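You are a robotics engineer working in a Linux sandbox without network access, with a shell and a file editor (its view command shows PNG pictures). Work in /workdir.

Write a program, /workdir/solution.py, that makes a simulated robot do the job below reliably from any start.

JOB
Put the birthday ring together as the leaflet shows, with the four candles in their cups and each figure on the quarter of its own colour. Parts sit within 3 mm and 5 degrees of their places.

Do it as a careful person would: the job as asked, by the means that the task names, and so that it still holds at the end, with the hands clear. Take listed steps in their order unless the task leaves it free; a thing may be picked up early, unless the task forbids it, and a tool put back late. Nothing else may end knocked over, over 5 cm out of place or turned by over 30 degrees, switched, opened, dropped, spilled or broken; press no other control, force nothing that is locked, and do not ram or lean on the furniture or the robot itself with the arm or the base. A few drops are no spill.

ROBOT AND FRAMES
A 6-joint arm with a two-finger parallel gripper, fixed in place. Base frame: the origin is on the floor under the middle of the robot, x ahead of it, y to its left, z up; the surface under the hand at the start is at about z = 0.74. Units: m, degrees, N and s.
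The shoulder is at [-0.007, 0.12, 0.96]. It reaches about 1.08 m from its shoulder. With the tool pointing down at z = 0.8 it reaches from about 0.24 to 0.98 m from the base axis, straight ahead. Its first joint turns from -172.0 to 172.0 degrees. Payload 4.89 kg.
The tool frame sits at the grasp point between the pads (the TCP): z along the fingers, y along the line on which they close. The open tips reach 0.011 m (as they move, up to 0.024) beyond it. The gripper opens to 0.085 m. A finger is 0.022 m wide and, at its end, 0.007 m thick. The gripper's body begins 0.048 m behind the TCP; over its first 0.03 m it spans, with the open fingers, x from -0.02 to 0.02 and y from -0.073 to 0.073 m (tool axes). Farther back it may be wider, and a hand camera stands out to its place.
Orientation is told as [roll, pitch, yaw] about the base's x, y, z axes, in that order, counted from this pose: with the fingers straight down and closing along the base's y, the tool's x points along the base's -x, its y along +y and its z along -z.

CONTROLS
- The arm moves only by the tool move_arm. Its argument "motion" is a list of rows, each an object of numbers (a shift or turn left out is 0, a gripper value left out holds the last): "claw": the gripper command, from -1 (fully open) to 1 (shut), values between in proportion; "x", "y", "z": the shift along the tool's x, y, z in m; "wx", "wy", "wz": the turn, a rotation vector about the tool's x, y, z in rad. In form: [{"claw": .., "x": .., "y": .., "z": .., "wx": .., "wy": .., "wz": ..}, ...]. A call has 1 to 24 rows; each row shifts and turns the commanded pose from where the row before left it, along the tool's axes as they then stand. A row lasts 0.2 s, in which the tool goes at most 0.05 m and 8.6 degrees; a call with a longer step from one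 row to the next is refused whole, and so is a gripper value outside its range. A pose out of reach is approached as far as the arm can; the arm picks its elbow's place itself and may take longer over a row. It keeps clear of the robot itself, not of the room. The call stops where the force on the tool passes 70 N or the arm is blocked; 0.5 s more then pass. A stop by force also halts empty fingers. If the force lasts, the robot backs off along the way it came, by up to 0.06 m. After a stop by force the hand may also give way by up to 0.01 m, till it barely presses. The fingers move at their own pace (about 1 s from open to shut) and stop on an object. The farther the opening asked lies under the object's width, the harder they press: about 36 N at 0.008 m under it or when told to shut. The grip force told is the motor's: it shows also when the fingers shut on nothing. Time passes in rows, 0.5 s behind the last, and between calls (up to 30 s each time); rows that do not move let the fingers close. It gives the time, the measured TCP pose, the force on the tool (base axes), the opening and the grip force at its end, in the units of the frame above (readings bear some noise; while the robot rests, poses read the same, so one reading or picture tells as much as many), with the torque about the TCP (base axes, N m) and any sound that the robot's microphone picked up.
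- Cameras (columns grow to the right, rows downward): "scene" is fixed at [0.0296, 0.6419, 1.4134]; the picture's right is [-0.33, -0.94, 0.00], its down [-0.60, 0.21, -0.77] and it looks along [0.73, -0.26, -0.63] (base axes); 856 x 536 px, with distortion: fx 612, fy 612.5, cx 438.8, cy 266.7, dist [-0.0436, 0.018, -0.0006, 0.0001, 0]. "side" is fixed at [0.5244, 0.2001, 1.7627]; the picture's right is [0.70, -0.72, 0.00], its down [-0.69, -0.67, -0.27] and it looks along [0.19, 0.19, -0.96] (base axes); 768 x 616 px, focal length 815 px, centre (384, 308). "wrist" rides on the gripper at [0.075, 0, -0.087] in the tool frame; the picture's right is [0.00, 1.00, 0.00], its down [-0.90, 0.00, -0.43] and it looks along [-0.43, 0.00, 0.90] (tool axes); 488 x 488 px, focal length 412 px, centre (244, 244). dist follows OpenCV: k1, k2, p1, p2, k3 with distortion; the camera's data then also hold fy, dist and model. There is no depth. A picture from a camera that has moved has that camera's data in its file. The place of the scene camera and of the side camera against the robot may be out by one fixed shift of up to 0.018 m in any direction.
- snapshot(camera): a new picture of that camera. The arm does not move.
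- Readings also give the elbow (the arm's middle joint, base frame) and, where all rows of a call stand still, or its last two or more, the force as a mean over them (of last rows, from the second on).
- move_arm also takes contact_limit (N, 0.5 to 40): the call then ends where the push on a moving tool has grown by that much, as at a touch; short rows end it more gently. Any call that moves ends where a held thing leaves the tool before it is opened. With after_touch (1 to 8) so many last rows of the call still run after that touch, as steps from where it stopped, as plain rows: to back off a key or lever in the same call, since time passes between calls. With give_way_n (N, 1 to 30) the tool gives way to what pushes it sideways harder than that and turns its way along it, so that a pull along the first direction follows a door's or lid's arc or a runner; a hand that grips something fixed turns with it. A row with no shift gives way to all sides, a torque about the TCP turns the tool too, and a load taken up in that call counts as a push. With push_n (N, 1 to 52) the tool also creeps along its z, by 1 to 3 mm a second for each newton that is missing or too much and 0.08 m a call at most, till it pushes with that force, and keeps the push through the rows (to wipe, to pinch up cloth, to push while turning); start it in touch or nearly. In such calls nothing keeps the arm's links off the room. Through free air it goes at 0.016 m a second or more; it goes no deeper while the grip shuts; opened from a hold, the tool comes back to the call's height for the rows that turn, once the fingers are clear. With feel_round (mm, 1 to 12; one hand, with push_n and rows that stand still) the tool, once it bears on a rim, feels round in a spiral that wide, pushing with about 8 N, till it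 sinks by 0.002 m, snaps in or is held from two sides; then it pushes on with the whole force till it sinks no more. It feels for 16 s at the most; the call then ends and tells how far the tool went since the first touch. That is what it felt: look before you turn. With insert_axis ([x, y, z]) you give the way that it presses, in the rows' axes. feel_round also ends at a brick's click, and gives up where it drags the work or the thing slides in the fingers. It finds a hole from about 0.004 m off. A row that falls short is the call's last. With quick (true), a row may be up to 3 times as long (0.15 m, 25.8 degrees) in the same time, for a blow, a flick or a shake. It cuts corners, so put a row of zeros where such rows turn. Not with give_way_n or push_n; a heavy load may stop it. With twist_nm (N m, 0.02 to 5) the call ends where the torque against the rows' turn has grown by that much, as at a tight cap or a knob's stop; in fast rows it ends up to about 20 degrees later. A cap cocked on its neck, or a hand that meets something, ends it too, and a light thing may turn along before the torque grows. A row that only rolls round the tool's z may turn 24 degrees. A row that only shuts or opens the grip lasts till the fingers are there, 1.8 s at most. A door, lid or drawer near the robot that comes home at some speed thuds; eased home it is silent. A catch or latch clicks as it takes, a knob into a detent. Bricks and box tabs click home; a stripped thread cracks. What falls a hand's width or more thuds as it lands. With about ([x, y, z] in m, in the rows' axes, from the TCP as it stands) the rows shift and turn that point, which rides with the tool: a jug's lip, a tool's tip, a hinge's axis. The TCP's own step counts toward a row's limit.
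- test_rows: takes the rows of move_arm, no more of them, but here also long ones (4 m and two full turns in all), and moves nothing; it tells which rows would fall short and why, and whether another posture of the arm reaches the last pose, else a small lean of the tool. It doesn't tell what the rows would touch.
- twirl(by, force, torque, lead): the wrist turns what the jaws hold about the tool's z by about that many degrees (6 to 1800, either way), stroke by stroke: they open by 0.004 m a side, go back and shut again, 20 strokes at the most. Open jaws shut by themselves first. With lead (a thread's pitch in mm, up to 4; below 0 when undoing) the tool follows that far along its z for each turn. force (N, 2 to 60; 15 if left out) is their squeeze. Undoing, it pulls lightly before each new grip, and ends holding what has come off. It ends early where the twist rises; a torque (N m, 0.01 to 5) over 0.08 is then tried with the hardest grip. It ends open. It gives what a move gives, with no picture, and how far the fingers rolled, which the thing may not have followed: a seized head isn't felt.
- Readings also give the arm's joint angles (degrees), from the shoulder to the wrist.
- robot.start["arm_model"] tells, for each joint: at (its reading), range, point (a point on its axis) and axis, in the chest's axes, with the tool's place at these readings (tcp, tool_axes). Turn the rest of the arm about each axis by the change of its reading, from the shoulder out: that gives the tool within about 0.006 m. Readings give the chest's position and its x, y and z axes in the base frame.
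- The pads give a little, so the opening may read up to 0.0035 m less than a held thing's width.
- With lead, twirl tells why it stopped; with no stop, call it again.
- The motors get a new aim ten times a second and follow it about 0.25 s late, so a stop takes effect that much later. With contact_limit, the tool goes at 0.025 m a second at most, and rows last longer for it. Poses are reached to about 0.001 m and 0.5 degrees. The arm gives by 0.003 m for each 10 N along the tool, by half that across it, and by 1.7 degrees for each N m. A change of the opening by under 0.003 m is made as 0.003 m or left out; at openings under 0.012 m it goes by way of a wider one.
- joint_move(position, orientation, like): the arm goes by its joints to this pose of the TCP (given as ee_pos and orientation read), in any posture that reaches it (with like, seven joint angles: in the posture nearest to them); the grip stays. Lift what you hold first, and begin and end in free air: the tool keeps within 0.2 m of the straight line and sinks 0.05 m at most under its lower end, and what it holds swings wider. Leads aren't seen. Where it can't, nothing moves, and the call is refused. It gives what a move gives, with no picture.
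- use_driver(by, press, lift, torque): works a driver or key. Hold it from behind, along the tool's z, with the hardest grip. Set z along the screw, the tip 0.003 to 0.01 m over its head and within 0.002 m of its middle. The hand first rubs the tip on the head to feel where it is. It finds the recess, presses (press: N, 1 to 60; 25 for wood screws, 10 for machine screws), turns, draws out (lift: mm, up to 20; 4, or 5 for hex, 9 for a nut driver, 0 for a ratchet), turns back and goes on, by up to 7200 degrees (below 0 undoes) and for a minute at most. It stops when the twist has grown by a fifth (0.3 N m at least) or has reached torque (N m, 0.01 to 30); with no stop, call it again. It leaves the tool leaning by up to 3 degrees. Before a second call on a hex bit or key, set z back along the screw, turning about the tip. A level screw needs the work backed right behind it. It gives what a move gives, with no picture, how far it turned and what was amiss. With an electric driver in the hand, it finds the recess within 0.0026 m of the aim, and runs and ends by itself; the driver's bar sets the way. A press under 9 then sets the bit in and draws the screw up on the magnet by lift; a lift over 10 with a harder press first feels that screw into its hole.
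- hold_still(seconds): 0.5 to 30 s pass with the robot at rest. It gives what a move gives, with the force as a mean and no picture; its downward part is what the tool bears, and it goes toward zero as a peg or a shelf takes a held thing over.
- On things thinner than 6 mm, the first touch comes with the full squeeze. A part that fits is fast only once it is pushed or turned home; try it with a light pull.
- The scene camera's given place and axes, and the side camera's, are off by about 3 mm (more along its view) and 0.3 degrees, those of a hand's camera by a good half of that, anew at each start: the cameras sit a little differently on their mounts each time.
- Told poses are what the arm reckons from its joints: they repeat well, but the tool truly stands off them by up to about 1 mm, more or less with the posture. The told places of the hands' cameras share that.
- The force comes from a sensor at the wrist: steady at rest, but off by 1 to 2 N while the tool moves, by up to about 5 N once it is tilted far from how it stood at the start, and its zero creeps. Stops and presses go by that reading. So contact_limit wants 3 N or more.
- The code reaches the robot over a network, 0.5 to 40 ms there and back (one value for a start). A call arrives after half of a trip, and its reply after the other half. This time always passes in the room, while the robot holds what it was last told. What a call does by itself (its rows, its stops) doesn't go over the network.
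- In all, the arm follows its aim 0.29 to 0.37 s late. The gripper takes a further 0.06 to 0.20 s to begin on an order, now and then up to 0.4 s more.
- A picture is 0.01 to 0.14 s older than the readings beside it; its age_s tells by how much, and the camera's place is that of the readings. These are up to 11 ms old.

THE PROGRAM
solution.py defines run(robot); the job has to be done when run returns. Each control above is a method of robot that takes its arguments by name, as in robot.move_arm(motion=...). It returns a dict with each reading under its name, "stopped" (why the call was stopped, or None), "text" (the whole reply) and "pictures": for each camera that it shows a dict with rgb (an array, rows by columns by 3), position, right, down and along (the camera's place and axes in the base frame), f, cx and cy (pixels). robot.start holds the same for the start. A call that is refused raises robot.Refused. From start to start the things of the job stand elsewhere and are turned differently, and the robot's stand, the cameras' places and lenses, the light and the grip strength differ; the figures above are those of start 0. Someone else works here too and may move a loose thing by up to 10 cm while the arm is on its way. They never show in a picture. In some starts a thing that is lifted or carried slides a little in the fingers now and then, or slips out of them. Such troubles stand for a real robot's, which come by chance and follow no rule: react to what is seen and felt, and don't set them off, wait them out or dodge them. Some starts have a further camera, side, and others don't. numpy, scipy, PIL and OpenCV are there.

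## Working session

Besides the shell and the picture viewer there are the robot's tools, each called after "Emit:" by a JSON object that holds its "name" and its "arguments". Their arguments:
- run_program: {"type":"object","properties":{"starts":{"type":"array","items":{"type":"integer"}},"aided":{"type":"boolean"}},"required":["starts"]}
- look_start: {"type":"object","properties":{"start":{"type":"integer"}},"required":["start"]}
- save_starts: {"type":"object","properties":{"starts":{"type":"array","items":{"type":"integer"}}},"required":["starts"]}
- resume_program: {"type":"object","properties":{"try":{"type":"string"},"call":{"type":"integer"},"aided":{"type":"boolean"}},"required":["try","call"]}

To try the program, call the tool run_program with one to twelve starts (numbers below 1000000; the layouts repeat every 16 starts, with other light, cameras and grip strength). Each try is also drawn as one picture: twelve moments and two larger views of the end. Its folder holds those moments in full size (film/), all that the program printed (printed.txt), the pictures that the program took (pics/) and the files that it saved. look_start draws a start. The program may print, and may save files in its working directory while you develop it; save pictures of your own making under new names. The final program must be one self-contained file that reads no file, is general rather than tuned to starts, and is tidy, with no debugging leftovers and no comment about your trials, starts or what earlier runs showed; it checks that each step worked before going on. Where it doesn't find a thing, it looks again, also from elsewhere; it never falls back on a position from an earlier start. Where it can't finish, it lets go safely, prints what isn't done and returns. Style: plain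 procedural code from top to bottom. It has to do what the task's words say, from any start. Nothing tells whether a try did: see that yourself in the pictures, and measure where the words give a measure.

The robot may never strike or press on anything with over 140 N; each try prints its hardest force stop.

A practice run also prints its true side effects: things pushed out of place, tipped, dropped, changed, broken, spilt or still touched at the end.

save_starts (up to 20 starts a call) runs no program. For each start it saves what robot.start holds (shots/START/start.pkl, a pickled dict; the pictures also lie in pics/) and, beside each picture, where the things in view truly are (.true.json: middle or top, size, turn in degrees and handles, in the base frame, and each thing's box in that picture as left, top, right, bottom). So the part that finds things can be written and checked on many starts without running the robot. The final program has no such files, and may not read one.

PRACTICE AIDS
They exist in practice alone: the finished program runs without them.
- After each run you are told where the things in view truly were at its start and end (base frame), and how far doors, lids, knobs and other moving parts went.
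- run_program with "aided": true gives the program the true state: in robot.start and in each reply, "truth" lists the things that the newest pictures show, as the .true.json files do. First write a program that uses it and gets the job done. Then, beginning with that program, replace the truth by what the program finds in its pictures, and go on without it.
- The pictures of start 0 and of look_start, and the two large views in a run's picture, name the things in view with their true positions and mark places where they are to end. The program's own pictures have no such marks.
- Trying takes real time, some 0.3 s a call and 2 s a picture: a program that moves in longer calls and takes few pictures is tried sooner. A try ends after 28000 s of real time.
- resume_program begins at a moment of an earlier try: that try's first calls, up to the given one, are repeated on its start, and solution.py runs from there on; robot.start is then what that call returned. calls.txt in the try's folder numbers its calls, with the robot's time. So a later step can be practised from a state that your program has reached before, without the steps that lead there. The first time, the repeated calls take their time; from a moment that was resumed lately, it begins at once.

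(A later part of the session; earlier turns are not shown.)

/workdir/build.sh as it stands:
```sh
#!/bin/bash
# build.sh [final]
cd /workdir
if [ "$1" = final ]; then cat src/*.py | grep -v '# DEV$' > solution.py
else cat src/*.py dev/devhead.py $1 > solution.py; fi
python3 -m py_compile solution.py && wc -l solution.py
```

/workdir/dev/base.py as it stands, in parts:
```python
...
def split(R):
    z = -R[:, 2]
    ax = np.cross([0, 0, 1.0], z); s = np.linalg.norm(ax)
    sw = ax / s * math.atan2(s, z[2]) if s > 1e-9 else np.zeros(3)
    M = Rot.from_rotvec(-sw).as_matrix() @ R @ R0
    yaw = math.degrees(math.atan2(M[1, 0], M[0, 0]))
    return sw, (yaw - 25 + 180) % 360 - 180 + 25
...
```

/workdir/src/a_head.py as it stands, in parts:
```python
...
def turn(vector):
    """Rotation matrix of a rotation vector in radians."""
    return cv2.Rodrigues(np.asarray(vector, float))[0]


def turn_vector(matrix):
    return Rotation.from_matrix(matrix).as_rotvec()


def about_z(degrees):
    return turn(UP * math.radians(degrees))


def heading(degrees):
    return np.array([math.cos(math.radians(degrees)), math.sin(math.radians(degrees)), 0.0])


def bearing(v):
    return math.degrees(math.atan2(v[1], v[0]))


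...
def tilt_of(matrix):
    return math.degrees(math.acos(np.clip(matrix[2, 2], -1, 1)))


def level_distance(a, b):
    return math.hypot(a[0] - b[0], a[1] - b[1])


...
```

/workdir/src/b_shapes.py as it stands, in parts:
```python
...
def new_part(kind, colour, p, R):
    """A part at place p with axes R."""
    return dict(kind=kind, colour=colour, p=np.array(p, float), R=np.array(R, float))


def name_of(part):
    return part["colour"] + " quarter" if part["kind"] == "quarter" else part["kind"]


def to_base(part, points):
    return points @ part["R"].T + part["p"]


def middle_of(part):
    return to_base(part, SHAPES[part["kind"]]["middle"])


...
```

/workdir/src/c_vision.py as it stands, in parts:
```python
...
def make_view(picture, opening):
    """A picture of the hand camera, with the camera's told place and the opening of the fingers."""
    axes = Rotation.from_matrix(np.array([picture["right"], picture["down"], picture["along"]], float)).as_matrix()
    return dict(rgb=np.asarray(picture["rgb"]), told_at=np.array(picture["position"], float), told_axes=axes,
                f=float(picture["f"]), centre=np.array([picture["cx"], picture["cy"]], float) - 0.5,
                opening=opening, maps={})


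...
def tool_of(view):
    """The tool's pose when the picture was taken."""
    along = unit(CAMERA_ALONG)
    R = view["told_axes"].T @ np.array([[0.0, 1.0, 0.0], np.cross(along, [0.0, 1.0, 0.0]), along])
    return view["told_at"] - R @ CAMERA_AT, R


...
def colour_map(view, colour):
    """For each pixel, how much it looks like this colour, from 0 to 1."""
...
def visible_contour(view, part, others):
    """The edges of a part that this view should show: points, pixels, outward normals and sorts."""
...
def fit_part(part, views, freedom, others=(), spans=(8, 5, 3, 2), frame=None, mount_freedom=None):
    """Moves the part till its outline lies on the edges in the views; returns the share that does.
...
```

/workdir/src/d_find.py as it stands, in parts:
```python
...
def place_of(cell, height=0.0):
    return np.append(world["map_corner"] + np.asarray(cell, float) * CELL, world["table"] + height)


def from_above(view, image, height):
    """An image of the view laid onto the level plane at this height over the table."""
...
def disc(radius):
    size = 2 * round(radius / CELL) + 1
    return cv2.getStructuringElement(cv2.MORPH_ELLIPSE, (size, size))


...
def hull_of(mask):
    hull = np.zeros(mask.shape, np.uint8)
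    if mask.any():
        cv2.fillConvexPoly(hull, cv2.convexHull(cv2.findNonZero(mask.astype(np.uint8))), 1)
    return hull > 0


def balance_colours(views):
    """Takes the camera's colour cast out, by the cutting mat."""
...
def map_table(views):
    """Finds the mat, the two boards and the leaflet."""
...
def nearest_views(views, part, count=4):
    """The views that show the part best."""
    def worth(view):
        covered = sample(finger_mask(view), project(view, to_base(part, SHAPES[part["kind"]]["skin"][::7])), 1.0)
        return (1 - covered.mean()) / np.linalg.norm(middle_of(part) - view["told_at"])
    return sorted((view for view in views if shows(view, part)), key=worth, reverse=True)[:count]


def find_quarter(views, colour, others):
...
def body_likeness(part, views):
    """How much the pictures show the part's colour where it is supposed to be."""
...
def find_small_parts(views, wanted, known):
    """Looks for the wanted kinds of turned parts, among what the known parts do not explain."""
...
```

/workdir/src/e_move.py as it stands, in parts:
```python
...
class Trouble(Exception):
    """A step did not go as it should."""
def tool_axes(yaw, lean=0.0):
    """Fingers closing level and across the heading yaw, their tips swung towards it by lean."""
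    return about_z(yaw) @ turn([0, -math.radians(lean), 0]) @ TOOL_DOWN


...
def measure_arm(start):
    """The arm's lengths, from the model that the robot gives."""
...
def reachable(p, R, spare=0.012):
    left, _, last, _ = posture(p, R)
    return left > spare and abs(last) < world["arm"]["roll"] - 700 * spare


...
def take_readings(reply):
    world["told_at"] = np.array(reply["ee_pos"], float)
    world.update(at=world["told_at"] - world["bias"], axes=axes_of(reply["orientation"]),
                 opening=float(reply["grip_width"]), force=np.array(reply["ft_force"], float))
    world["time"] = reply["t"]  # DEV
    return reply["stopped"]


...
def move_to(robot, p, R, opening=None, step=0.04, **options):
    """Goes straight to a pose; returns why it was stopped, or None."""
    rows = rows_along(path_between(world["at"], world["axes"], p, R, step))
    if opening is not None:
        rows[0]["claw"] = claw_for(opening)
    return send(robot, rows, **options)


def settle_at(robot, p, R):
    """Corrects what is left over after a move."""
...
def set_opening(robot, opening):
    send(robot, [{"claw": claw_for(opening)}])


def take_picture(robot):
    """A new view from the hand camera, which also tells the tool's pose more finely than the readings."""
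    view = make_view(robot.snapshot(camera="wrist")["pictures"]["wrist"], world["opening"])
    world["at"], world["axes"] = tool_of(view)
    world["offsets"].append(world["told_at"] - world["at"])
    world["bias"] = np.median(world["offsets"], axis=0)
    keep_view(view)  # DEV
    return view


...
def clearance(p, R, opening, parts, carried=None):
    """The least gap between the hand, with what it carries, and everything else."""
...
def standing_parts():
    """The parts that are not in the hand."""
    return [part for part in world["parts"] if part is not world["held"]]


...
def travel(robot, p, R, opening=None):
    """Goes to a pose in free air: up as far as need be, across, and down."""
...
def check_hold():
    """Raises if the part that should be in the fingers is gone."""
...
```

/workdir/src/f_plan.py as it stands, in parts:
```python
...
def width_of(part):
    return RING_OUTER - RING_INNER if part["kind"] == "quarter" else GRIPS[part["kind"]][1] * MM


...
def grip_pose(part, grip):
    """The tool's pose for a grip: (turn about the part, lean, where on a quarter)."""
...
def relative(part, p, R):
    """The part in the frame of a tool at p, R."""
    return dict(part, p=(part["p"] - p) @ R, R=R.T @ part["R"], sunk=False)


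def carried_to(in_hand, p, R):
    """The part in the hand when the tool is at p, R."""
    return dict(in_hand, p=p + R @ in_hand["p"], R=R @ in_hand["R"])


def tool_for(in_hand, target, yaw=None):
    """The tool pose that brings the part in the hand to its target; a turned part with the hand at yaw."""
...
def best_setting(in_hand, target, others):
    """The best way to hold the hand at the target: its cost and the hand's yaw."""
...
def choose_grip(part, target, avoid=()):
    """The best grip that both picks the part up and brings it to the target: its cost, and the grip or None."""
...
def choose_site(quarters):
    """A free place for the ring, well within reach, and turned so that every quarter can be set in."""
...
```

```bash
cd /workdir; cat > src/g_look.py <<'E'


# ---------------------------------------------------------------- looking around

ALL_SMALL_PARTS = ["cup"] * 4 + list(FIGURE_OF.values()) + ["candle"] * 4


def work_bearing(picture):
    """In which direction the work lies, by the coloured patches that the fixed camera sees on the mat."""
    view = make_view(picture, FULL_OPENING)
    centre = view["told_at"] + view["told_axes"][2] * (world["table"] - view["told_at"][2]) / view["told_axes"][2, 2]
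    world["map_corner"] = centre[:2] - CELL * CELLS / 2
    balance_colours([view])
    mat = (from_above(view, colour_map(view, "mat"), 0.0) > 0.5).astype(np.uint8)
    mat = hull_of(cv2.morphologyEx(mat, cv2.MORPH_OPEN, disc(0.03)))
    bearings = []
    for colour in ("green", "red", "blue"):
        _, peak, _, cell = cv2.minMaxLoc(cv2.GaussianBlur(from_above(view, colour_map(view, colour), 0.03), (0, 0), 8) * mat)
        if peak > 0.25:
            bearings.append(bearing(place_of(cell)))
    world["gains"] = np.ones(3, np.float32)
    return float(np.median(bearings)) if bearings else bearing(centre)


def look_from(robot, p, R, opening=None):
    travel(robot, p, R, opening)
    return take_picture(robot)


def sweep(robot, wide):
    """Pictures of the whole work area, from three arcs over it."""
    views = []
    half = 52 if wide else 39
    for reach, lean, count, way in ((0.5, 0, 4, 1), (0.72, 0, 7, -1), (0.76, 15, 7, 1)):
        for angle in world["bearing"] + way * np.linspace(-half, half, count + wide * 3):
            p = (reach - 0.06 * wide) * heading(angle) + (world["table"] + 0.27) * UP
            views.append(look_from(robot, p, tool_axes(angle, lean), FULL_OPENING))
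    return views


def look_round(robot, point, turns, distance=0.22):
    """Pictures of a point from several sides; turns are (yaw from the robot's side, lean)."""
    views = []
    for turned, lean in turns:
        for extra_lean, farther in ((0, 0), (0, 0.05), (15, 0), (15, 0.05), (30, 0.05), (30, 0.12)):
            R = turn(heading(bearing(point) - 90) * math.radians(extra_lean)) @ tool_axes(bearing(point) + turned, lean)
            p = point - R @ (CAMERA_AT + (distance + farther) * CAMERA_ALONG)
            if reachable(p, R) and clearance(p, R, FULL_OPENING, standing_parts()) > 0.015:
                views.append(look_from(robot, p, R, FULL_OPENING))
                break
    return views


def others_than(*parts):
    return [other for other in world["parts"] if not any(other is part for part in parts)]


def forget(part):
    world["parts"] = others_than(part)


def refit(part, views, shift=4.0):
    """Measures a standing part again, expecting it within shift mm; says whether it is still there."""
    trial = dict(part)
    spans = (14, 10, 7, 5, 3, 2) if shift > 2 else (5, 3, 2, 2)
    if part["kind"] == "quarter" and tilt_of(part["R"]) < 0.5:
        freedom = [shift, shift, 0, 0, 0, shift]
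    elif part.get("sunk"):
        freedom = [shift, shift, 0, 0, 0, 0]
    else:
        freedom = [shift, shift, 1, 3, 3, 2 * shift]
    share = fit_part(trial, views, freedom, others_than(part), spans)
    log("  refit", pose_text(trial), "share %.2f seen %d" % (share, trial["seen"]), "moved", ((middle_of(trial) - middle_of(part)) * 1000).round(2), truth_error(trial))  # DEV
    if share > 0.45 and trial["seen"] > 40:
        part.update(trial)
        return True
    return False


def quarter_of(colour):
    return next((part for part in world["parts"] if part["kind"] == "quarter" and part["colour"] == colour), None)


def missing_small_parts():
    missing = list(ALL_SMALL_PARTS)
    for part in world["parts"]:
        if part["kind"] in missing:
            missing.remove(part["kind"])
    return missing


def set_on_ground(part):
    """Puts a part that stands level at exactly the height of the table or of a board."""
    for height in (0.0, BOARD_HEIGHT):
        if tilt_of(part["R"]) < 0.5 and abs(part["p"][2] - world["table"] - height) < 0.006:
            if part["kind"] == "quarter" or part.get("sunk"):
                part["p"] = np.append(part["p"][:2], world["table"] + height)


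def take_stock(views):
    """Forgets the parts that these views do not find in their places, and looks for all that are missing."""
    for part in list(world["parts"]):
        near = nearest_views(views, part)
        if near and not refit(part, near) and len(visible_contour(near[0], part, others_than(part))[0]) > 40:
            forget(part)
    for colour in RING_ORDER:
        if quarter_of(colour) is None:
            part = find_quarter(views, colour, world["parts"])
            if part is not None:
                set_on_ground(part)
                world["parts"].append(part)
    for kind, colour in STEPS[4:]:
        seat = seat_for(kind, colour)
        if seat is not None and kind in missing_small_parts() and part_in(kind, seat) is None:
            part = dict(new_part(kind, COLOUR_OF[kind], seat["p"], seat["R"]), sunk=True)
            near = nearest_views(views, part)
            if near and body_likeness(part, near) > 0.6 and refit(part, near, 1.0):
                world["parts"].append(part)
    for part in find_small_parts(views, missing_small_parts(), world["parts"]):
        set_on_ground(part)
        world["parts"].append(part)
    for part in world["parts"]:  # DEV
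        log(" stock", pose_text(part), part.get("sunk"), "%.2f" % part.get("share", 0), truth_error(part))  # DEV
    for view in views:
        view["maps"].clear()


def survey(robot, wide=False):
    """Looks over the whole work area."""
    views = sweep(robot, wide)
    balance_colours(views)
    if len(world["boards"]) < 2 or world["leaflet"] is None:
        map_table(views)
        log("boards", world["boards"], world["leaflet"])  # DEV
    take_stock(views)
    return views


def calibrate_camera(robot, quarter):
    """Finds how the hand camera sits on its mount, by looking at one quarter from all sides."""
    views = look_round(robot, middle_of(quarter), ((-140, 0), (-90, 20), (-40, -20), (0, 0), (40, 20), (90, -20), (140, 0)), 0.2)
    trial, mount = dict(quarter), world["mount"]
    share = fit_part(trial, views, [5, 5, 0, 0, 0, 5], others_than(quarter), spans=(14, 10, 8, 5, 3, 2, 2),
                     mount_freedom=[2, 2, 2, 0.2, 0.2, 0.2])
    log("calibrated", len(views), share, (world["mount"][:3] * 1000).round(2), np.degrees(world["mount"][3:]).round(3), truth_error(trial))  # DEV
    if share < 0.6 or len(views) < 4:
        world["mount"] = mount
        quarter["lost"] = True
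        raise Trouble("the %s is not where it was put" % name_of(quarter))
    quarter.update(trial)
    world["calibrated"] = True
E
cat > src/h_job.py <<'E'


# ---------------------------------------------------------------- the steps of the leaflet

STEPS = ([("quarter", colour) for colour in RING_ORDER] + [("cup", colour) for colour in RING_ORDER]
         + [(FIGURE_OF[colour], colour) for colour in RING_ORDER] + [("candle", colour) for colour in RING_ORDER])
CANDLE_SEAT = 0.0165


def step_name(kind, colour):
    return "the %s quarter" % colour if kind == "quarter" else "the %s on the %s quarter" % (kind, colour)


def quarter_seat(colour):
    """Where a quarter belongs: on the site if it is the first, else onto the quarters it is joined to."""
    index = RING_ORDER.index(colour)
    if index == 0:
        return world["site"]
    before = quarter_of(RING_ORDER[index - 1])
    if before is None:
        return None
    R = about_z(bearing(before["R"][:, 0]) + 90)
    seat = dict(p=np.append(before["p"][:2], world["table"]), R=R)
    after = quarter_of(RING_ORDER[0])
    if index == 3 and after is not None:
        socket, tail = to_base(before, RING_MIDDLE * heading(135)), to_base(after, RING_MIDDLE * heading(45))
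        seat["R"] = about_z(bearing(socket - tail))
        seat["p"][:2] = ((socket + tail) / 2 - seat["R"] @ (RING_MIDDLE * math.sqrt(0.5) * heading(90)))[:2]
    return seat


def seat_for(kind, colour):
    """The pose in which a step leaves its part, or None while what it goes into is not there."""
    if kind == "quarter":
        return quarter_seat(colour)
    quarter = quarter_of(colour)
    if quarter is None:
        return None
    hole = heading(CUP_HOLE_ANGLE if kind in ("cup", "candle") else FIGURE_HOLE_ANGLE)
    seat = dict(p=to_base(quarter, RING_MIDDLE * hole + RING_HEIGHT * UP), R=np.eye(3))
    if kind != "candle":
        return seat
    cup = part_in("cup", seat)
    return None if cup is None else dict(p=cup["p"] + CANDLE_SEAT * UP, R=np.eye(3))


def sits_in(part, seat):
    if part["kind"] == "quarter":
        return (np.linalg.norm(middle_of(part) - to_base(seat, SHAPES["quarter"]["middle"])) < 0.0028
                and np.linalg.norm(turn_vector(part["R"].T @ seat["R"])) < math.radians(3))
    return np.linalg.norm(part["p"] - seat["p"]) < 0.0028 and tilt_of(part["R"]) < 5


def part_in(kind, seat):
    return next((part for part in standing_parts() if part["kind"] == kind and sits_in(part, seat)), None)


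def is_done(kind, colour):
    if (kind, colour) == STEPS[0]:
        red = quarter_of(colour)
        return (red is not None and world["site"] is not None and tilt_of(red["R"]) < 2
                and (level_distance(red["p"], world["site"]["p"]) < 0.02 or is_done(*STEPS[1])))
    seat = seat_for(kind, colour)
    part = None if seat is None else part_in(kind, seat)
    return part is not None and (kind != "quarter" or part["colour"] == colour)


def in_place(part):
    return any(kind == part["kind"] and is_done(kind, colour)
               and (colour == part["colour"] if kind == "quarter" else sits_in(part, seat_for(kind, colour)))
               for kind, colour in STEPS)


# ---------------------------------------------------------------- picking up

def feel_to(robot, p, R, limit, step):
    """Goes slowly to a pose; says whether it touched something on the way."""
    return bool(move_to(robot, p, R, step=step, contact_limit=limit))


def pick_up(robot, part, grip):
    width = width_of(part)
    for look in range(3):
        p, R = grip_pose(part, grip)
        view = look_from(robot, p - 0.065 * R[:, 2], R, max(0.06, width + FINGER_ROOM))
        if not refit(part, [view]):
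            part["lost"] = True
            raise Trouble("the %s is not where it was" % name_of(part))
        if np.linalg.norm(grip_pose(part, grip)[0] - p) < 0.005:
            break
    p, R = grip_pose(part, grip)
    move_to(robot, p - 0.04 * R[:, 2], R, width + FINGER_ROOM)
    if feel_to(robot, p, R, 5, 0.004):
        raise Trouble("the fingers touched something beside the %s" % name_of(part))
    settle_at(robot, p, R)
    take_picture(robot)  # DEV
    set_opening(robot, width - 0.008)
    if abs(world["opening"] - width + 0.001) > 0.004:
        part["lost"] = True
        raise Trouble("the fingers did not close on the %s" % name_of(part))
    in_hand = relative(part, p, R)
    world.update(held=part, in_hand=in_hand, held_width=world["opening"])
    measure_in_hand(take_picture(robot), 0.0)
    feel_to(robot, world["at"] + 0.024 * UP, R, 25, 0.004)
    check_hold()


def measure_in_hand(view, slide):
    """Measures how the part sits in the fingers; it may have slid down by about slide mm."""
    part, (p, R) = world["held"], tool_of(view)
    trial = carried_to(world["in_hand"], p, R)
    trial["sunk"] = slide == 0 and part.get("sunk", False)
    free = dict(trial); free_share = fit_part(free, [view], [3, 1.5, 4, 1.5, 3, 2], others_than(part), (16, 10, 6, 4, 3, 2), frame=R)  # DEV
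    share = fit_part(trial, [view], [3, 1.5, slide, 1.5, 3, 2], others_than(part), (16, 10, 6, 4, 3, 2), frame=R)
    log("  in hand", name_of(part), "share %.2f seen %d" % (share, trial["seen"]), (relative(trial, p, R)["p"] * 1000).round(2), np.degrees(turn_vector(relative(trial, p, R)["R"] @ world["in_hand"]["R"].T)).round(2), truth_error(trial), "| free %.2f" % free_share, (relative(free, p, R)["p"] * 1000).round(2), truth_error(free))  # DEV
    if share < 0.3:
        raise Trouble("the %s is not seen in the fingers" % name_of(part))
    world["in_hand"] = relative(trial, p, R)
    part.update(p=trial["p"], R=trial["R"])


# ---------------------------------------------------------------- setting down

def let_go(robot):
    """Opens the fingers a little and draws the hand back."""
    part = world["held"]
    part.update(carried_to(world["in_hand"], world["at"], world["axes"]))
    world["held"] = None
    set_opening(robot, world["held_width"] + 0.014)
    move_to(robot, world["at"] - 0.065 * world["axes"][:, 2], world["axes"], step=0.015)


def set_in(robot, kind, colour):
    part, seat = world["held"], seat_for(kind, colour)
    yaw = best_setting(world["in_hand"], seat, standing_parts())[1]
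    p, R = tool_for(world["in_hand"], seat, yaw)
    view = look_from(robot, p + 0.05 * UP, R)
    measure_in_hand(view, 0.3)
    for other in standing_parts():
        if level_distance(middle_of(other), p) < 0.13 and in_place(other):
            refit(other, [view], 1.5)
    seat = seat_for(kind, colour)
    p, R = tool_for(world["in_hand"], seat, yaw)
    depth = RING_HEIGHT if kind == "quarter" else 0.014
    move_to(robot, p + (depth + 0.004) * UP, R)
    settle_at(robot, p + (depth + 0.004) * UP, R)
    measure_in_hand(take_picture(robot), 0.3)  # DEV
    touched = feel_to(robot, p - 0.004 * UP, R, 4, 0.0013)
    log("SET", kind, colour, touched, "left", ((world["at"] - p) * 1000).round(2), "F", world["force"])  # DEV
    let_go(robot)
    part["sunk"] = kind != "quarter"
    part.update(p=seat["p"].copy(), R=seat["R"].copy())
    view = take_picture(robot)
    if not refit(part, [view], 1.5):
        part["lost"] = True
        raise Trouble("%s is not in its place" % step_name(kind, colour))


def do_step(robot, kind, colour):
    if (kind, colour) == STEPS[0]:
        world["site"] = choose_site({c: quarter_of(c) for c in RING_ORDER if quarter_of(c) is not None})
    seat = seat_for(kind, colour)
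    loose = [part for part in world["parts"] if part["kind"] == kind and not in_place(part)
             and (kind != "quarter" or part["colour"] == colour)]
    choices = [(*choose_grip(part, seat), part) for part in loose]
    cost, grip, part = min(choices, key=lambda choice: choice[0])
    log("STEP", kind, colour, pose_text(part), cost, grip, "seat", seat["p"].round(4), "time", world["time"], time.process_time())  # DEV
    pick_up(robot, part, grip)
    set_in(robot, kind, colour)


def run(robot):
    world.update(mount=np.zeros(6), gains=np.ones(3, np.float32), table=0.74, bias=np.zeros(3), offsets=[],
                 boards=[], leaflet=None, parts=[], held=None, site=None, calibrated=False)
    measure_arm(robot.start)
    take_readings(robot.start)
    world["bearing"] = work_bearing(robot.start["pictures"]["scene"])
    world["map_corner"] = 0.75 * heading(world["bearing"])[:2] - CELL * CELLS / 2
    views = survey(robot)
    for kind, colour in STEPS:
        do_step(robot, kind, colour)
        if not world["calibrated"]:
            calibrate_camera(robot, quarter_of("red"))
            take_stock([view for view in views])
E
python3 - <<'E'
import re
s=open('/workdir/src/e_move.py').read()
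s=s.replace('''    view = make_view(robot.snapshot(camera="wrist")["pictures"]["wrist"], world["opening"])
''','''    reply = robot.snapshot(camera="wrist")
    view = make_view(reply["pictures"]["wrist"], world["opening"])
''').replace('keep_view(view)  # DEV','keep_view(view, reply)  # DEV')
open('/workdir/src/e_move.py','w').write(s)
s=open('/workdir/src/h_job.py').read()
s=s.replace('''            take_stock([view for view in views])
''','''            for part in others_than(quarter_of("red")):
                refit(part, nearest_views(views, part))
''')
open('/workdir/src/h_job.py','w').write(s)
E
cat > dev/devhead.py <<'E'


import pickle, time
_LOG = open("log.txt", "w")
_N = [0]
_TRUTH = {}
def log(*a):
    print(*a, file=_LOG, flush=True)
def extra(reply):
    known = ("t:", "ee_pos", "orientation", "ft_force", "torque", "grip_width", "grasp_force", "joint", "elbow", "chest")
    return " | ".join(l for l in reply["text"].split("\n") if not l.startswith(known))
def keep_view(view, reply):
    _N[0] += 1
    view["n"] = _N[0]
    log(" picture", _N[0])
    T = reply.get("truth")
    if T is not None:
        _TRUTH["old"] = [t for t in _TRUTH.get("now", []) + _TRUTH.get("old", []) if not any(t["name"] == u["name"] and math.dist(t["centre"], u["centre"]) < 0.02 for u in T)][:60]
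        _TRUTH["now"] = T
    st = {k: v for k, v in world.items() if k not in ("searched", "on_table", "offsets", "views")}
    pickle.dump((dict(view, rgb=None, maps={}), st, T), open("v%03d.pkl" % _N[0], "wb"))
def pose_text(part):
    return "%s p %s tilt %.1f yaw %.2f" % (name_of(part), part["p"].round(4), tilt_of(part["R"]), bearing(part["R"][:, 0 if part["kind"] == "quarter" else 2]))
def truth_error(part):
    T = [t for t in _TRUTH.get("now", []) + _TRUTH.get("old", []) if t["name"].endswith(part["kind"])]
    if not T:
        return ""
    c = to_base(part, np.array([0, 0.0805, 0.011])) if part["kind"] == "quarter" else middle_of(part)
    t = min(T, key=lambda t: np.linalg.norm(c - t["centre"]))
    return "TRUE err %s tilt %s yaw %s" % (((c - t["centre"]) * 1000).round(1), t["tilt"], t["yaw"])
E
./build.sh
```

```text
1543 solution.py
```

Emit:
{"name": "run_program", "arguments": {"starts": [13], "aided": true}}

```text
start 13: the program crashed; ended at 198 s after 143 calls; force stops 0; side effects: none; picture: runs/008_start13/film.png
truly, at the start (base frame, m): ring quarter middle [0.665, 0.473, 0.751], turned -60.0 degrees; candle cup middle [0.421, 0.483, 0.758], turned -47.0 degrees; birthday candle middle [0.693, 0.21, 0.794], turned -46.0 degrees; wooden toadstool middle [0.75, 0.156, 0.773], turned -46.0 degrees; ring quarter middle [0.397, 0.636, 0.77], turned -47.0 degrees; candle cup middle [0.468, 0.526, 0.758], turned -47.0 degrees; birthday candle middle [0.739, 0.254, 0.794], turned -46.0 degrees; wooden beehive middle [0.306, 0.613, 0.771], turned -47.0 degrees; ring quarter middle [0.879, 0.211, 0.77], turned -46.0 degrees; candle cup middle [0.515, 0.57, 0.758], turned -47.0 degrees; birthday candle middle [0.785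, 0.299, 0.794], turned -46.0 degrees; wooden spruce middle [0.813, 0.092, 0.782], turned -46.0 degrees; ring quarter middle [0.464, 0.697, 0.77], turned -47.0 degrees; candle cup middle [0.562, 0.613, 0.758], turned -47.0 degrees; birthday candle middle [0.831, 0.343, 0.794], turned -46.0 degrees; wooden egg middle [0.364, 0.55, 0.772], turned -47.0 degrees
truly, at the end (base frame, m): ring quarter middle [0.636, 0.402, 0.751], turned -61.0 degrees; candle cup middle [0.421, 0.483, 0.758], turned -47.0 degrees; birthday candle middle [0.693, 0.21, 0.794], turned -46.0 degrees; wooden toadstool middle [0.75, 0.156, 0.773], turned -46.0 degrees; ring quarter middle [0.526, 0.433, 0.751], turned 29.0 degrees; candle cup middle [0.468, 0.526, 0.758], turned -47.0 degrees; birthday candle middle [0.739, 0.254, 0.794], turned -46.0 degrees; wooden beehive middle [0.306, 0.613, 0.771], turned -47.0 degrees; ring quarter middle [0.496, 0.323, 0.751], turned 119.0 degrees; candle cup middle [0.515, 0.57, 0.758], turned -47.0 degrees; birthday candle middle [0.785, 0.299, 0.794], turned -46.0 degrees; wooden spruce middle [0.813, 0.092, 0.782], turned -46.0 degrees; ring quarter middle [0.605, 0.291, 0.767], turned -151.0 degrees; candle cup middle [0.562, 0.613, 0.758], turned -47.0 degrees; birthday candle middle [0.831, 0.343, 0.794], turned -46.0 degrees; wooden egg middle [0.364, 0.55, 0.772], turned -47.0 degrees
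Traceback (most recent call last):
  File "solution.py", line 1509, in run
    do_step(robot, kind, colour)
    ~~~~~~~^^^^^^^^^^^^^^^^^^^^^
  File "solution.py", line 1497, in do_step
    set_in(robot, kind, colour)
    ~~~~~~^^^^^^^^^^^^^^^^^^^^^
  File "solution.py", line 1484, in set_in
    raise Trouble("%s is not in its place" % step_name(kind, colour))
<run_path>.Trouble: the blue quarter is not in its place
```

```bash
cd /workdir; grep -v "^  move" runs/008_start13/log.txt | grep -v "^ picture" | cut -c1-260; tail -30 runs/008_start13/log.txt | cut -c1-330
```

```text
boards [(array([0.82217498, 0.20649954, 0.74      ]), array([[ 0.72537437, -0.68835458,  0.        ],
       [ 0.68835458,  0.72537437,  0.        ],
       [ 0.        ,  0.        ,  1.        ]])), (array([0.41717498, 0.62349954, 0.74      ]), array([[ 0.74314483, -0.66913061,  0.        ],
       [ 0.66913061,  0.74314483,  0.        ],
       [ 0.        ,  0.        ,  1.        ]]))] (array([0.77717498, 0.51849954, 0.74      ]), array([[ 0.66503866,  0.74680893,  0.        ],
       [-0.74680893,  0.66503866,  0.        ],
       [ 0.        ,  0.        ,  1.        ]]))
  refit cup p [0.421  0.6115 0.781 ] tilt 0.0 yaw 168.75 share 0.00 seen 396 moved [-0.  0. -0.] TRUE err [-47.   85.5  21.9] tilt 0 yaw -47.0
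  refit toadstool p [0.6493 0.5041 0.762 ] tilt 0.0 yaw 143.27 share 0.03 seen 593 moved [-0.17  0.09 -0.  ] TRUE err [-100.7  348.1    3.2] tilt 0 yaw -46.0
  refit beehive p [0.3746 0.6628 0.781 ] tilt 0.0 yaw 62.63 share 0.10 seen 754 moved [0.39 0.77 0.  ] TRUE err [68.6 49.8 21.5] tilt 0 yaw -47.0
  refit spruce p [0.8567 0.2385 0.781 ] tilt 0.0 yaw -121.30 share 0.08 seen 770 moved [0.23 0.38 0.  ] TRUE err [ 43.7 146.5  22.4] tilt 0 yaw -46.0
  refit egg p [0.4406 0.7235 0.781 ] tilt 0.0 yaw 39.05 share 0.04 seen 592 moved [-0.05 -0.04 -0.  ] TRUE err [ 76.6 173.5  22.5] tilt 0 yaw -47.0
 stock red quarter p [0.5944 0.4328 0.74  ] tilt 0.0 yaw -60.20 None 0.93 TRUE err [-0.7 -0.2 -0. ] tilt 0 yaw -60.0
 stock yellow quarter p [0.3366 0.5802 0.759 ] tilt 0.0 yaw -47.18 None 0.92 TRUE err [-1.3 -1.  -0. ] tilt 0 yaw -47.0
 stock green quarter p [0.8208 0.1555 0.759 ] tilt 0.0 yaw -45.90 None 0.94 TRUE err [-0.4  0.6  0. ] tilt 0 yaw -46.0
 stock blue quarter p [0.4029 0.6419 0.759 ] tilt 0.0 yaw -47.32 None 0.87 TRUE err [-1.9 -0.5 -0. ] tilt 0 yaw -47.0
 stock toadstool p [0.749  0.1567 0.759 ] tilt 0.0 yaw 63.00 True 0.92 TRUE err [-1.   0.7  0.2] tilt 0 yaw -46.0
 stock beehive p [0.305  0.6119 0.759 ] tilt 0.0 yaw -178.42 True 0.88 TRUE err [-1.  -1.1 -0.5] tilt 0 yaw -47.0
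 stock cup p [0.513  0.5692 0.759 ] tilt 0.0 yaw 119.43 True 0.99 TRUE err [-2.  -0.8 -0.1] tilt 0 yaw -47.0
 stock cup p [0.56   0.6133 0.759 ] tilt 0.0 yaw 78.87 True 0.98 TRUE err [-2.   0.3 -0.1] tilt 0 yaw -47.0
 stock cup p [0.4191 0.4824 0.759 ] tilt 0.0 yaw 43.92 True 0.99 TRUE err [-1.9 -0.6 -0.1] tilt 0 yaw -47.0
 stock cup p [0.4662 0.5257 0.759 ] tilt 0.0 yaw -167.02 True 0.95 TRUE err [-1.8 -0.3 -0.1] tilt 0 yaw -47.0
 stock spruce p [0.8114 0.0922 0.759 ] tilt 0.0 yaw 171.82 True 0.96 TRUE err [-1.6  0.2  0.4] tilt 0 yaw -46.0
 stock egg p [0.3626 0.5496 0.759 ] tilt 0.0 yaw 73.17 True 0.95 TRUE err [-1.4 -0.4  0.5] tilt 0 yaw -47.0
 stock candle p [0.6919 0.2095 0.759 ] tilt 0.0 yaw -126.00 True 0.97 TRUE err [-1.1 -0.5  0. ] tilt 0 yaw -46.0
 stock candle p [0.7379 0.2544 0.759 ] tilt 0.0 yaw -91.39 True 0.92 TRUE err [-1.1  0.4  0. ] tilt 0 yaw -46.0
 stock candle p [0.7837 0.2988 0.759 ] tilt 0.0 yaw 151.33 True 0.84 TRUE err [-1.3 -0.2  0. ] tilt 0 yaw -46.0
 stock candle p [0.8289 0.3431 0.759 ] tilt 0.0 yaw -97.13 True 0.95 TRUE err [-2.1  0.1  0. ] tilt 0 yaw -46.0
STEP quarter red red quarter p [0.5944 0.4328 0.74  ] tilt 0.0 yaw -60.20 0.0 (0, 0, 90) seat [0.5644 0.3628 0.74  ] time 45.2 6.231769709
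  refit red quarter p [0.5938 0.4342 0.74  ] tilt 0.0 yaw -60.47 share 0.85 seen 305 moved [-0.47  1.07 -0.  ] TRUE err [-1.2  0.9 -0. ] tilt 0 yaw -60.0
   settle [ 0.4  -0.19  0.65] [-0.01  0.22 -0.23]
   settle [-0.3  -0.09 -0.05] [-0.01  0.22  0.27]
   settle [-0.3  -0.19  0.05] [ 0.06 -0.31  0.27]
  in hand red quarter share 0.66 seen 169 [  0.18 -89.13  27.78] [-1.85 -0.42 -0.18] TRUE err [-1.7  1.3 -0.1] tilt 0 yaw -60.0 | free 0.73 [ 5.000e-02 -8.952e+01  2.699e+01] TRUE err [-1.8  1.3 -0.9] tilt 0 yaw -60.0
  in hand red quarter share 0.66 seen 173 [ 1.000e-02 -8.901e+01  2.898e+01] [-0.66 -0.06 -0.05] TRUE err [-1.   0.7 -0.3] tilt 2 yaw -60.0 | free 0.74 [-2.000e-02 -8.961e+01  2.752e+01] TRUE err [-1.3  0.6 -1. ] tilt 2 yaw -60.0
   settle [-0.18 -0.04  0.9 ] [ 0.08 -0.09  0.24]
   settle [ 0.02  0.16 -1.  ] [ 0.08 -0.09 -0.26]
   settle [-0.18  0.16 -0.1 ] [ 0.05  0.36 -0.26]
  in hand red quarter share 0.76 seen 174 [ -0.17 -89.07  28.98] [ 0.1  -0.03 -0.08] TRUE err [-1.6  1.  -0.5] tilt 2 yaw -60.0 | free 0.73 [ -0.19 -89.29  28.56] TRUE err [-1.7  1.  -1.1] tilt 2 yaw -60.0
SET quarter red True left [-0.29 -0.34  0.61] F [0.6 0.3 0.2]
  refit red quarter p [0.5643 0.3626 0.74  ] tilt 0.0 yaw -60.29 share 0.85 seen 304 moved [-0.11 -0.26 -0.  ] TRUE err [-1.8  0.5 -0. ] tilt 0 yaw -60.0
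calibrated 7 0.9383219954648526 [ 0.14  1.13 -1.37] [ 0.037  0.016 -0.009] TRUE err [-1.1 -0.2 -0. ] tilt 0 yaw -60.0
  refit yellow quarter p [0.3366 0.5806 0.759 ] tilt 0.0 yaw -47.19 share 0.91 seen 1035 moved [-0.05  0.32  0.  ] TRUE err [-1.4 -0.7  0. ] tilt 0 yaw -47.0
  refit green quarter p [0.8204 0.1555 0.759 ] tilt 0.0 yaw -45.70 share 0.90 seen 1028 moved [-0.63  0.18 -0.  ] TRUE err [-1.   0.7  0. ] tilt 0 yaw -46.0
  refit blue quarter p [0.4026 0.6418 0.759 ] tilt 0.0 yaw -47.36 share 0.85 seen 1239 moved [-0.25 -0.13 -0.  ] TRUE err [-2.2 -0.7 -0. ] tilt 0 yaw -47.0
  refit toadstool p [0.749  0.1569 0.759 ] tilt 0.0 yaw 129.82 share 0.93 seen 540 moved [-0.01  0.21  0.  ] TRUE err [-1.   0.9  0.3] tilt 0 yaw -46.0
  refit beehive p [0.3052 0.6125 0.759 ] tilt 0.0 yaw 129.07 share 0.80 seen 609 moved [0.24 0.57 0.  ] TRUE err [-0.8 -0.5 -0.5] tilt 0 yaw -47.0
  refit cup p [0.5131 0.5701 0.759 ] tilt 0.0 yaw -128.44 share 0.87 seen 407 moved [0.15 0.88 0.  ] TRUE err [-1.9  0.1 -0.1] tilt 0 yaw -47.0
  refit cup p [0.56   0.6141 0.759 ] tilt 0.0 yaw 80.44 share 0.96 seen 439 moved [0.05 0.82 0.  ] TRUE err [-2.   1.1 -0.1] tilt 0 yaw -47.0
  refit cup p [0.4191 0.4829 0.759 ] tilt 0.0 yaw 70.10 share 0.84 seen 329 moved [0.01 0.51 0.  ] TRUE err [-1.9 -0.1 -0.1] tilt 0 yaw -47.0
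  refit cup p [0.4664 0.5265 0.759 ] tilt 0.0 yaw -177.38 share 0.86 seen 424 moved [0.23 0.8  0.  ] TRUE err [-1.6  0.5 -0.1] tilt 0 yaw -47.0
  refit spruce p [0.812  0.0927 0.759 ] tilt 0.0 yaw 118.00 share 0.94 seen 724 moved [0.66 0.42 0.  ] TRUE err [-1.   0.7  0.4] tilt 0 yaw -46.0
  refit egg p [0.3627 0.5498 0.759 ] tilt 0.0 yaw 83.72 share 0.94 seen 557 moved [0.04 0.2  0.  ] TRUE err [-1.3 -0.2  0.5] tilt 0 yaw -47.0
  refit candle p [0.6921 0.2098 0.759 ] tilt 0.0 yaw -26.53 share 0.97 seen 516 moved [0.23 0.32 0.  ] TRUE err [-0.9 -0.2  0. ] tilt 0 yaw -46.0
  refit candle p [0.7381 0.2546 0.759 ] tilt 0.0 yaw -65.25 share 0.90 seen 699 moved [0.23 0.17 0.  ] TRUE err [-0.9  0.6  0. ] tilt 0 yaw -46.0
  refit candle p [0.7842 0.2992 0.759 ] tilt 0.0 yaw 146.84 share 0.82 seen 673 moved [ 0.48  0.4  -0.  ] TRUE err [-0.8  0.2 -0. ] tilt 0 yaw -46.0
  refit candle p [0.8289 0.3435 0.759 ] tilt 0.0 yaw -41.31 share 0.94 seen 455 moved [-0.02  0.4   0.  ] TRUE err [-2.1  0.5  0. ] tilt 0 yaw -46.0
STEP quarter yellow yellow quarter p [0.3366 0.5806 0.759 ] tilt 0.0 yaw -47.19 0.0 (0, 0, 90) seat [0.5651 0.3617 0.74  ] time 99.0 8.247058317
  refit yellow quarter p [0.3371 0.5814 0.759 ] tilt 0.0 yaw -47.26 share 0.95 seen 310 moved [0.59 0.79 0.  ] TRUE err [-0.8  0.1  0. ] tilt 0 yaw -47.0
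   settle [ 0.36  0.01 -0.03] [ 0.    0.   -0.24]
   settle [-0.84 -0.19 -0.23] [ 0.    0.   -0.24]
   settle [ 0.16  0.01 -0.03] [0.   0.   0.26]
  in hand yellow quarter share 0.82 seen 155 [  0.57 -89.66  25.31] [-0.28  0.64 -0.11] TRUE err [-1.9  0.3  0.2] tilt 0 yaw -47.0 | free 0.91 [ 3.000e-02 -8.949e+01  2.479e+01] TRUE err [-1.7  0.2  1.1] tilt 0 yaw -47.0
  in hand yellow quarter share 0.85 seen 163 [  0.35 -89.85  24.25] [ 0.6  -0.56 -0.07] TRUE err [-1.  -0.5  0.2] tilt 1 yaw 30.0 | free 0.89 [  0.33 -89.58  24.81] TRUE err [-1.1 -0.4  0.7] tilt 1 yaw 30.0
  refit red quarter p [0.5651 0.3617 0.74  ] tilt 0.0 yaw -60.16 share 0.00 seen 0 moved [0. 0. 0.] TRUE err [-1.1 -0.2 -0. ] tilt 0 yaw -60.0
   settle [-1.19  0.06  0.2 ] [0.34 0.16 0.05]
   settle [1.11 0.26 0.2 ] [0.34 0.16 0.05]
   settle [-0.09  0.26 -0.5 ] [-0.17 -0.36  0.04]
  in hand yellow quarter share 0.93 seen 167 [  0.4  -90.06  23.2 ] [ 0.54 -0.42  0.11] TRUE err [-0.6 -0.2  0.7] tilt 0 yaw 29.0 | free 0.87 [  0.38 -89.67  24.46] TRUE err [-0.7 -0.1  0.9] tilt 0 yaw 29.0
SET quarter yellow True left [-0.08 -0.65 19.92] F [ 0.   0.2 -0.8]
  refit yellow quarter p [0.565  0.3626 0.74  ] tilt 0.0 yaw 29.49 share 1.00 seen 313 moved [0.38 1.19 0.  ] TRUE err [-0.7 -0.3  0. ] tilt 0 yaw 29.0
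STEP quarter green green quarter p [0.8204 0.1555 0.759 ] tilt 0.0 yaw -45.70 0.0 (0, 0, 90) seat [0.565  0.3626 0.74  ] time 131.7 8.7935383
  refit green quarter p [0.82   0.1559 0.759 ] tilt 0.0 yaw -46.16 share 0.75 seen 325 moved [ 0.17 -0.11  0.  ] TRUE err [-0.9  0.7  0. ] tilt 0 yaw -46.0
   settle [ 0.59 -0.31 -0.37] [ 0.15  0.28 -0.14]
   settle [-0.11 -0.41 -0.17] [-0.36 -0.35 -0.14]
   settle [-0.51  0.59 -0.47] [ 0.21 -0.36  0.36]
  in hand green quarter share 0.91 seen 159 [  0.11 -89.66  25.45] [-0.37 -0.84 -0.55] TRUE err [-0.8  1.   0.8] tilt 0 yaw -46.0 | free 0.90 [-6.000e-02 -8.975e+01  2.519e+01] TRUE err [-0.8  1.   0.6] tilt 0 yaw -46.0
  in hand green quarter share 0.91 seen 160 [  0.23 -89.62  25.6 ] [ 0.01  0.33 -0.05] TRUE err [-0.9  0.4  0.5] tilt 1 yaw 120.0 | free 0.93 [  0.21 -89.73  25.34] TRUE err [-0.8  0.4  0.4] tilt 1 yaw 120.0
  refit yellow quarter p [0.565  0.3626 0.74  ] tilt 0.0 yaw 29.49 share 0.00 seen 0 moved [0. 0. 0.] TRUE err [-0.7 -0.3  0. ] tilt 0 yaw 29.0
   settle [-1.03  0.24  0.08] [-0.05 -0.29  0.01]
   settle [ 0.67  0.04 -0.02] [0.02 0.2  0.01]
   settle [-0.13 -0.06  0.48] [0.02 0.2  0.01]
  in hand green quarter share 0.89 seen 160 [  0.18 -89.64  25.52] [ 0.09 -0.   -0.02] TRUE err [-0.1  0.1  0.7] tilt 1 yaw 120.0 | free 0.91 [  0.22 -89.66  25.53] TRUE err [-0.1  0.1  0.6] tilt 1 yaw 120.0
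SET quarter green True left [0.47 0.14 0.57] F [0.1 0.8 0.4]
  refit green quarter p [0.5654 0.3622 0.74  ] tilt 0.0 yaw 119.48 share 0.92 seen 301 moved [ 0.42 -0.41 -0.  ] TRUE err [-0.7 -0.4 -0. ] tilt 0 yaw 120.0
STEP quarter blue blue quarter p [0.4026 0.6418 0.759 ] tilt 0.0 yaw -47.36 0.0 (0, 0, 90) seat [0.5653 0.3622 0.74  ] time 167.1 9.675029091
  refit blue quarter p [0.4029 0.6425 0.759 ] tilt 0.0 yaw -47.33 share 0.87 seen 300 moved [0.24 0.78 0.  ] TRUE err [-2.   0.1 -0. ] tilt 0 yaw -47.0
   settle [-0.37 -0.02 -0.2 ] [-0.15 -0.14  0.13]
   settle [-0.37  0.08 -0.  ] [-0.15 -0.14  0.13]
   settle [ 0.83  0.38 -0.1 ] [-0.2   0.36 -0.36]
  in hand blue quarter share 0.79 seen 162 [ -0.13 -89.54  24.99] [-0.07 -0.03 -0.04] TRUE err [-1.6  1.   0.1] tilt 0 yaw -47.0 | free 0.88 [ -0.43 -89.37  24.82] TRUE err [-1.5  1.1  0.7] tilt 0 yaw -47.0
  in hand blue quarter share 0.82 seen 165 [ -0.14 -89.8   23.73] [ 0.69 -0.38  0.08] TRUE err [-0.5  1.3 -0.1] tilt 1 yaw -151.0 | free 0.83 [ -0.22 -89.64  24.13] TRUE err [-0.4  1.3  0.1] tilt 1 yaw -151.0
  refit red quarter p [0.565  0.3624 0.74  ] tilt 0.0 yaw -60.29 share 0.83 seen 35 moved [-0.    0.52  0.  ] TRUE err [-1.1  0.3 -0. ] tilt 0 yaw -61.0
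  refit green quarter p [0.5654 0.3622 0.74  ] tilt 0.0 yaw 119.48 share 0.00 seen 0 moved [0. 0. 0.] TRUE err [-0.7 -0.4 -0. ] tilt 0 yaw 120.0
   settle [-0.22  0.17  0.25] [ 0.24  0.03 -0.27]
   settle [-0.12  0.17 -0.05] [-0.3  -0.05  0.22]
   settle [ 0.98  0.17 -0.45] [0.24 0.03 0.23]
  in hand blue quarter share 0.84 seen 161 [ -0.17 -89.82  23.53] [ 0.05 -0.08 -0.05] TRUE err [-0.7  1.3  0.3] tilt 0 yaw -151.0 | free 0.84 [ -0.16 -89.72  23.79] TRUE err [-0.7  1.2  0.4] tilt 0 yaw -151.0
SET quarter blue True left [ 0.18  0.06 21.44] F [-0.3  0.2 -0.3]
  refit blue quarter p [0.5675 0.3634 0.74  ] tilt 0.0 yaw -151.27 share 0.20 seen 319 moved [1.11 0.55 0.  ] TRUE err [  1.2   1.8 -16. ] tilt 8 yaw -151.0
  move 1 {} t 178.6 [0.4683 0.7033 0.7839] [0.0, -0.2, -47.2] F [0.1, 0.1, 0.3] w 0.0656 0.1 None 
   settle [-0.37  0.08 -0.  ] [-0.15 -0.14  0.13]
  move 1 {} t 179.6 [0.4695 0.7036 0.7838] [-0.4, 0.1, -47.7] F [-0.2, 0.2, 0.4] w 0.0656 0.1 None 
   settle [ 0.83  0.38 -0.1 ] [-0.2   0.36 -0.36]
  move 1 {} t 180.5 [0.4685 0.703  0.784 ] [0.3, 0.2, -47.2] F [0.1, 0.2, 0.0] w 0.0656 0.0 None 
 picture 45
  move 1 {} t 181.9 [0.4684 0.703  0.7842] [0.4, 0.2, -47.2] F [0.0, 0.0, 0.8] w 0.0516 32.4 None mean force: [-0.06, 0.24, 0.31]
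 picture 46
  in hand blue quarter share 0.79 seen 162 [ -0.13 -89.54  24.99] [-0.07 -0.03 -0.04] TRUE err [-1.6  1.   0.1] tilt 0 yaw -47.0 | free 0.88 [ -0.43 -89.37  24.82] TRUE err [-1.5  1.1  0.7] tilt 0 yaw -47.0
  move 7 {'contact_limit': 25} t 184.1 [0.4681 0.7028 0.8077] [0.3, 0.2, -47.2] F [-0.5, 0.4, -1.6] w 0.0516 31.9 None 
  move 18 {} t 188.6 [0.6079 0.2835 0.8167] [0.0, -0.4, -150.7] F [-0.1, 0.6, -0.6] w 0.0516 31.9 None 
 picture 47
  in hand blue quarter share 0.82 seen 165 [ -0.14 -89.8   23.73] [ 0.69 -0.38  0.08] TRUE err [-0.5  1.3 -0.1] tilt 1 yaw -151.0 | free 0.83 [ -0.22 -89.64  24.13] TRUE err [-0.4  1.3  0.1] tilt 1 yaw -151.0
  refit red quarter p [0.565  0.3624 0.74  ] tilt 0.0 yaw -60.29 share 0.83 seen 35 moved [-0.    0.52  0.  ] TRUE err [-1.1  0.3 -0. ] tilt 0 yaw -61.0
  refit green quarter p [0.5654 0.3622 0.74  ] tilt 0.0 yaw 119.48 share 0.00 seen 0 moved [0. 0. 0.] TRUE err [-0.7 -0.4 -0. ] tilt 0 yaw 120.0
  move 1 {} t 189.7 [0.6092 0.2845 0.791 ] [0.4, 0.5, -150.7] F [0.0, 0.3, -0.6] w 0.0516 32.6 None 
   settle [-0.22  0.17  0.25] [ 0.24  0.03 -0.27]
  move 1 {} t 190.6 [0.6093 0.2845 0.7907] [0.9, 0.3, -150.2] F [-0.2, 0.2, -0.6] w 0.0516 32.2 None 
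   settle [-0.12  0.17 -0.05] [-0.3  -0.05  0.22]
  move 1 {} t 191.5 [0.6104 0.2845 0.7903] [0.4, 0.5, -150.2] F [-0.2, 0.4, -0.6] w 0.0516 32.3 None 
   settle [ 0.98  0.17 -0.45] [0.24 0.03 0.23]
  move 1 {} t 192.5 [0.6092 0.2845 0.791 ] [0.4, 0.5, -150.7] F [-0.1, 0.0, -1.5] w 0.0516 32.5 None 
 picture 48
  in hand blue quarter share 0.84 seen 161 [ -0.17 -89.82  23.53] [ 0.05 -0.08 -0.05] TRUE err [-0.7  1.3  0.3] tilt 0 yaw -151.0 | free 0.84 [ -0.16 -89.72  23.79] TRUE err [-0.7  1.2  0.4] tilt 0 yaw -151.0
  move 24 {'contact_limit': 4} t 194.4 [0.6096 0.2844 0.7861] [0.4, 0.8, -150.7] F [-0.3, 0.2, -0.3] w 0.0516 32.3 stopped in row 6: the force on the tool changed by as much as was asked; the commanded pose now lies on the row's line, as far along as the tool got stopped in row 6: the force on the tool changed by as much as was 
SET quarter blue True left [ 0.18  0.06 21.44] F [-0.3  0.2 -0.3]
  move 1 {} t 195.7 [0.6085 0.2846 0.7862] [0.8, 0.6, -150.7] F [0.0, 0.2, 0.3] w 0.0656 0.0 None mean force: [-0.27, 0.22, 0.02]
  move 5 {} t 197.4 [0.6083 0.2842 0.8514] [0.8, 0.6, -150.7] F [-0.1, 0.4, -0.3] w 0.0656 0.0 None 
 picture 49
  refit blue quarter p [0.5675 0.3634 0.74  ] tilt 0.0 yaw -151.27 share 0.20 seen 319 moved [1.11 0.55 0.  ] TRUE err [  1.2   1.8 -16. ] tilt 8 yaw -151.0
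```

View /workdir/runs/008_start13/film.png

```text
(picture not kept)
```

```bash
cd /workdir; cat > dev/ex3.py <<'E'
def run(robot):
    world.update(mount=np.zeros(6), gains=np.ones(3, np.float32), table=0.74, bias=np.zeros(3), offsets=[],
                 boards=[], leaflet=None, parts=[], held=None, site=None, calibrated=False)
    measure_arm(robot.start); take_readings(robot.start)
    P=np.array([0.55,0.3,0.9]); R=tool_axes(0)
    travel(robot,P,R)
    def go(tag,rows,**o):
        p0,R0=world['at'],world['axes']
        r=robot.move_arm(motion=rows,**o); take_readings(r)
        log(tag,'d',((world['at']-p0)@R0*1000).round(2),np.degrees(turn_vector(R0.T@world['axes'])).round(2),'abs',((world['at']-P)@R*1000).round(2),np.degrees(turn_vector(R.T@world['axes'])).round(2),r['joint angles'],r['t'])
    for k in range(3): go('zero',[{'x':0.0}])
    for d in (0.3,0.3,0.3,0.3,0.3,0.3,-0.3,-0.3,-0.3,-0.3,-0.3,-0.3,0.6,0.6,0.6,-0.6,-0.6,-0.6,1,1,1,-1,-1,-1,3,3,-3,-3,10,-10,10,-10): go('x %.1f'%d,[{'x':d*MM}])
    for d in (0.3,0.3,0.3,-0.3,-0.3,-0.3,1,1,-1,-1,3,3,-3,-3): go('y %.1f'%d,[{'y':d*MM}])
    for d in (0.1,0.1,0.1,0.1,0.1,0.1,-0.1,-0.1,-0.1,-0.1,0.3,0.3,0.3,-0.3,-0.3,-0.3,0.7,0.7,-0.7,-0.7,1.3,1.3,-1.3,-1.3,5,-5): go('wz %.1f'%d,[{'wz':math.radians(d)}])
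    for d in (10,10,10,-10,-10,-10): go('z slow %.1f'%d,[{'z':d*MM/10}]*10,contact_limit=5)
    for d in (10,10,10,-10,-10,-10): go('z %.1f'%d,[{'z':d*MM}])
    for d in (0.3,0.3,0.3,-0.3,-0.3,-0.3): go('x there and back %.1f'%d,[{'x':0.005},{'x':0.0},{'x':-0.005+d*MM}])
    for k in range(3): go('zero',[{'x':0.0}]*5)
E
./build.sh dev/ex3.py
```

```text
1561 solution.py
```

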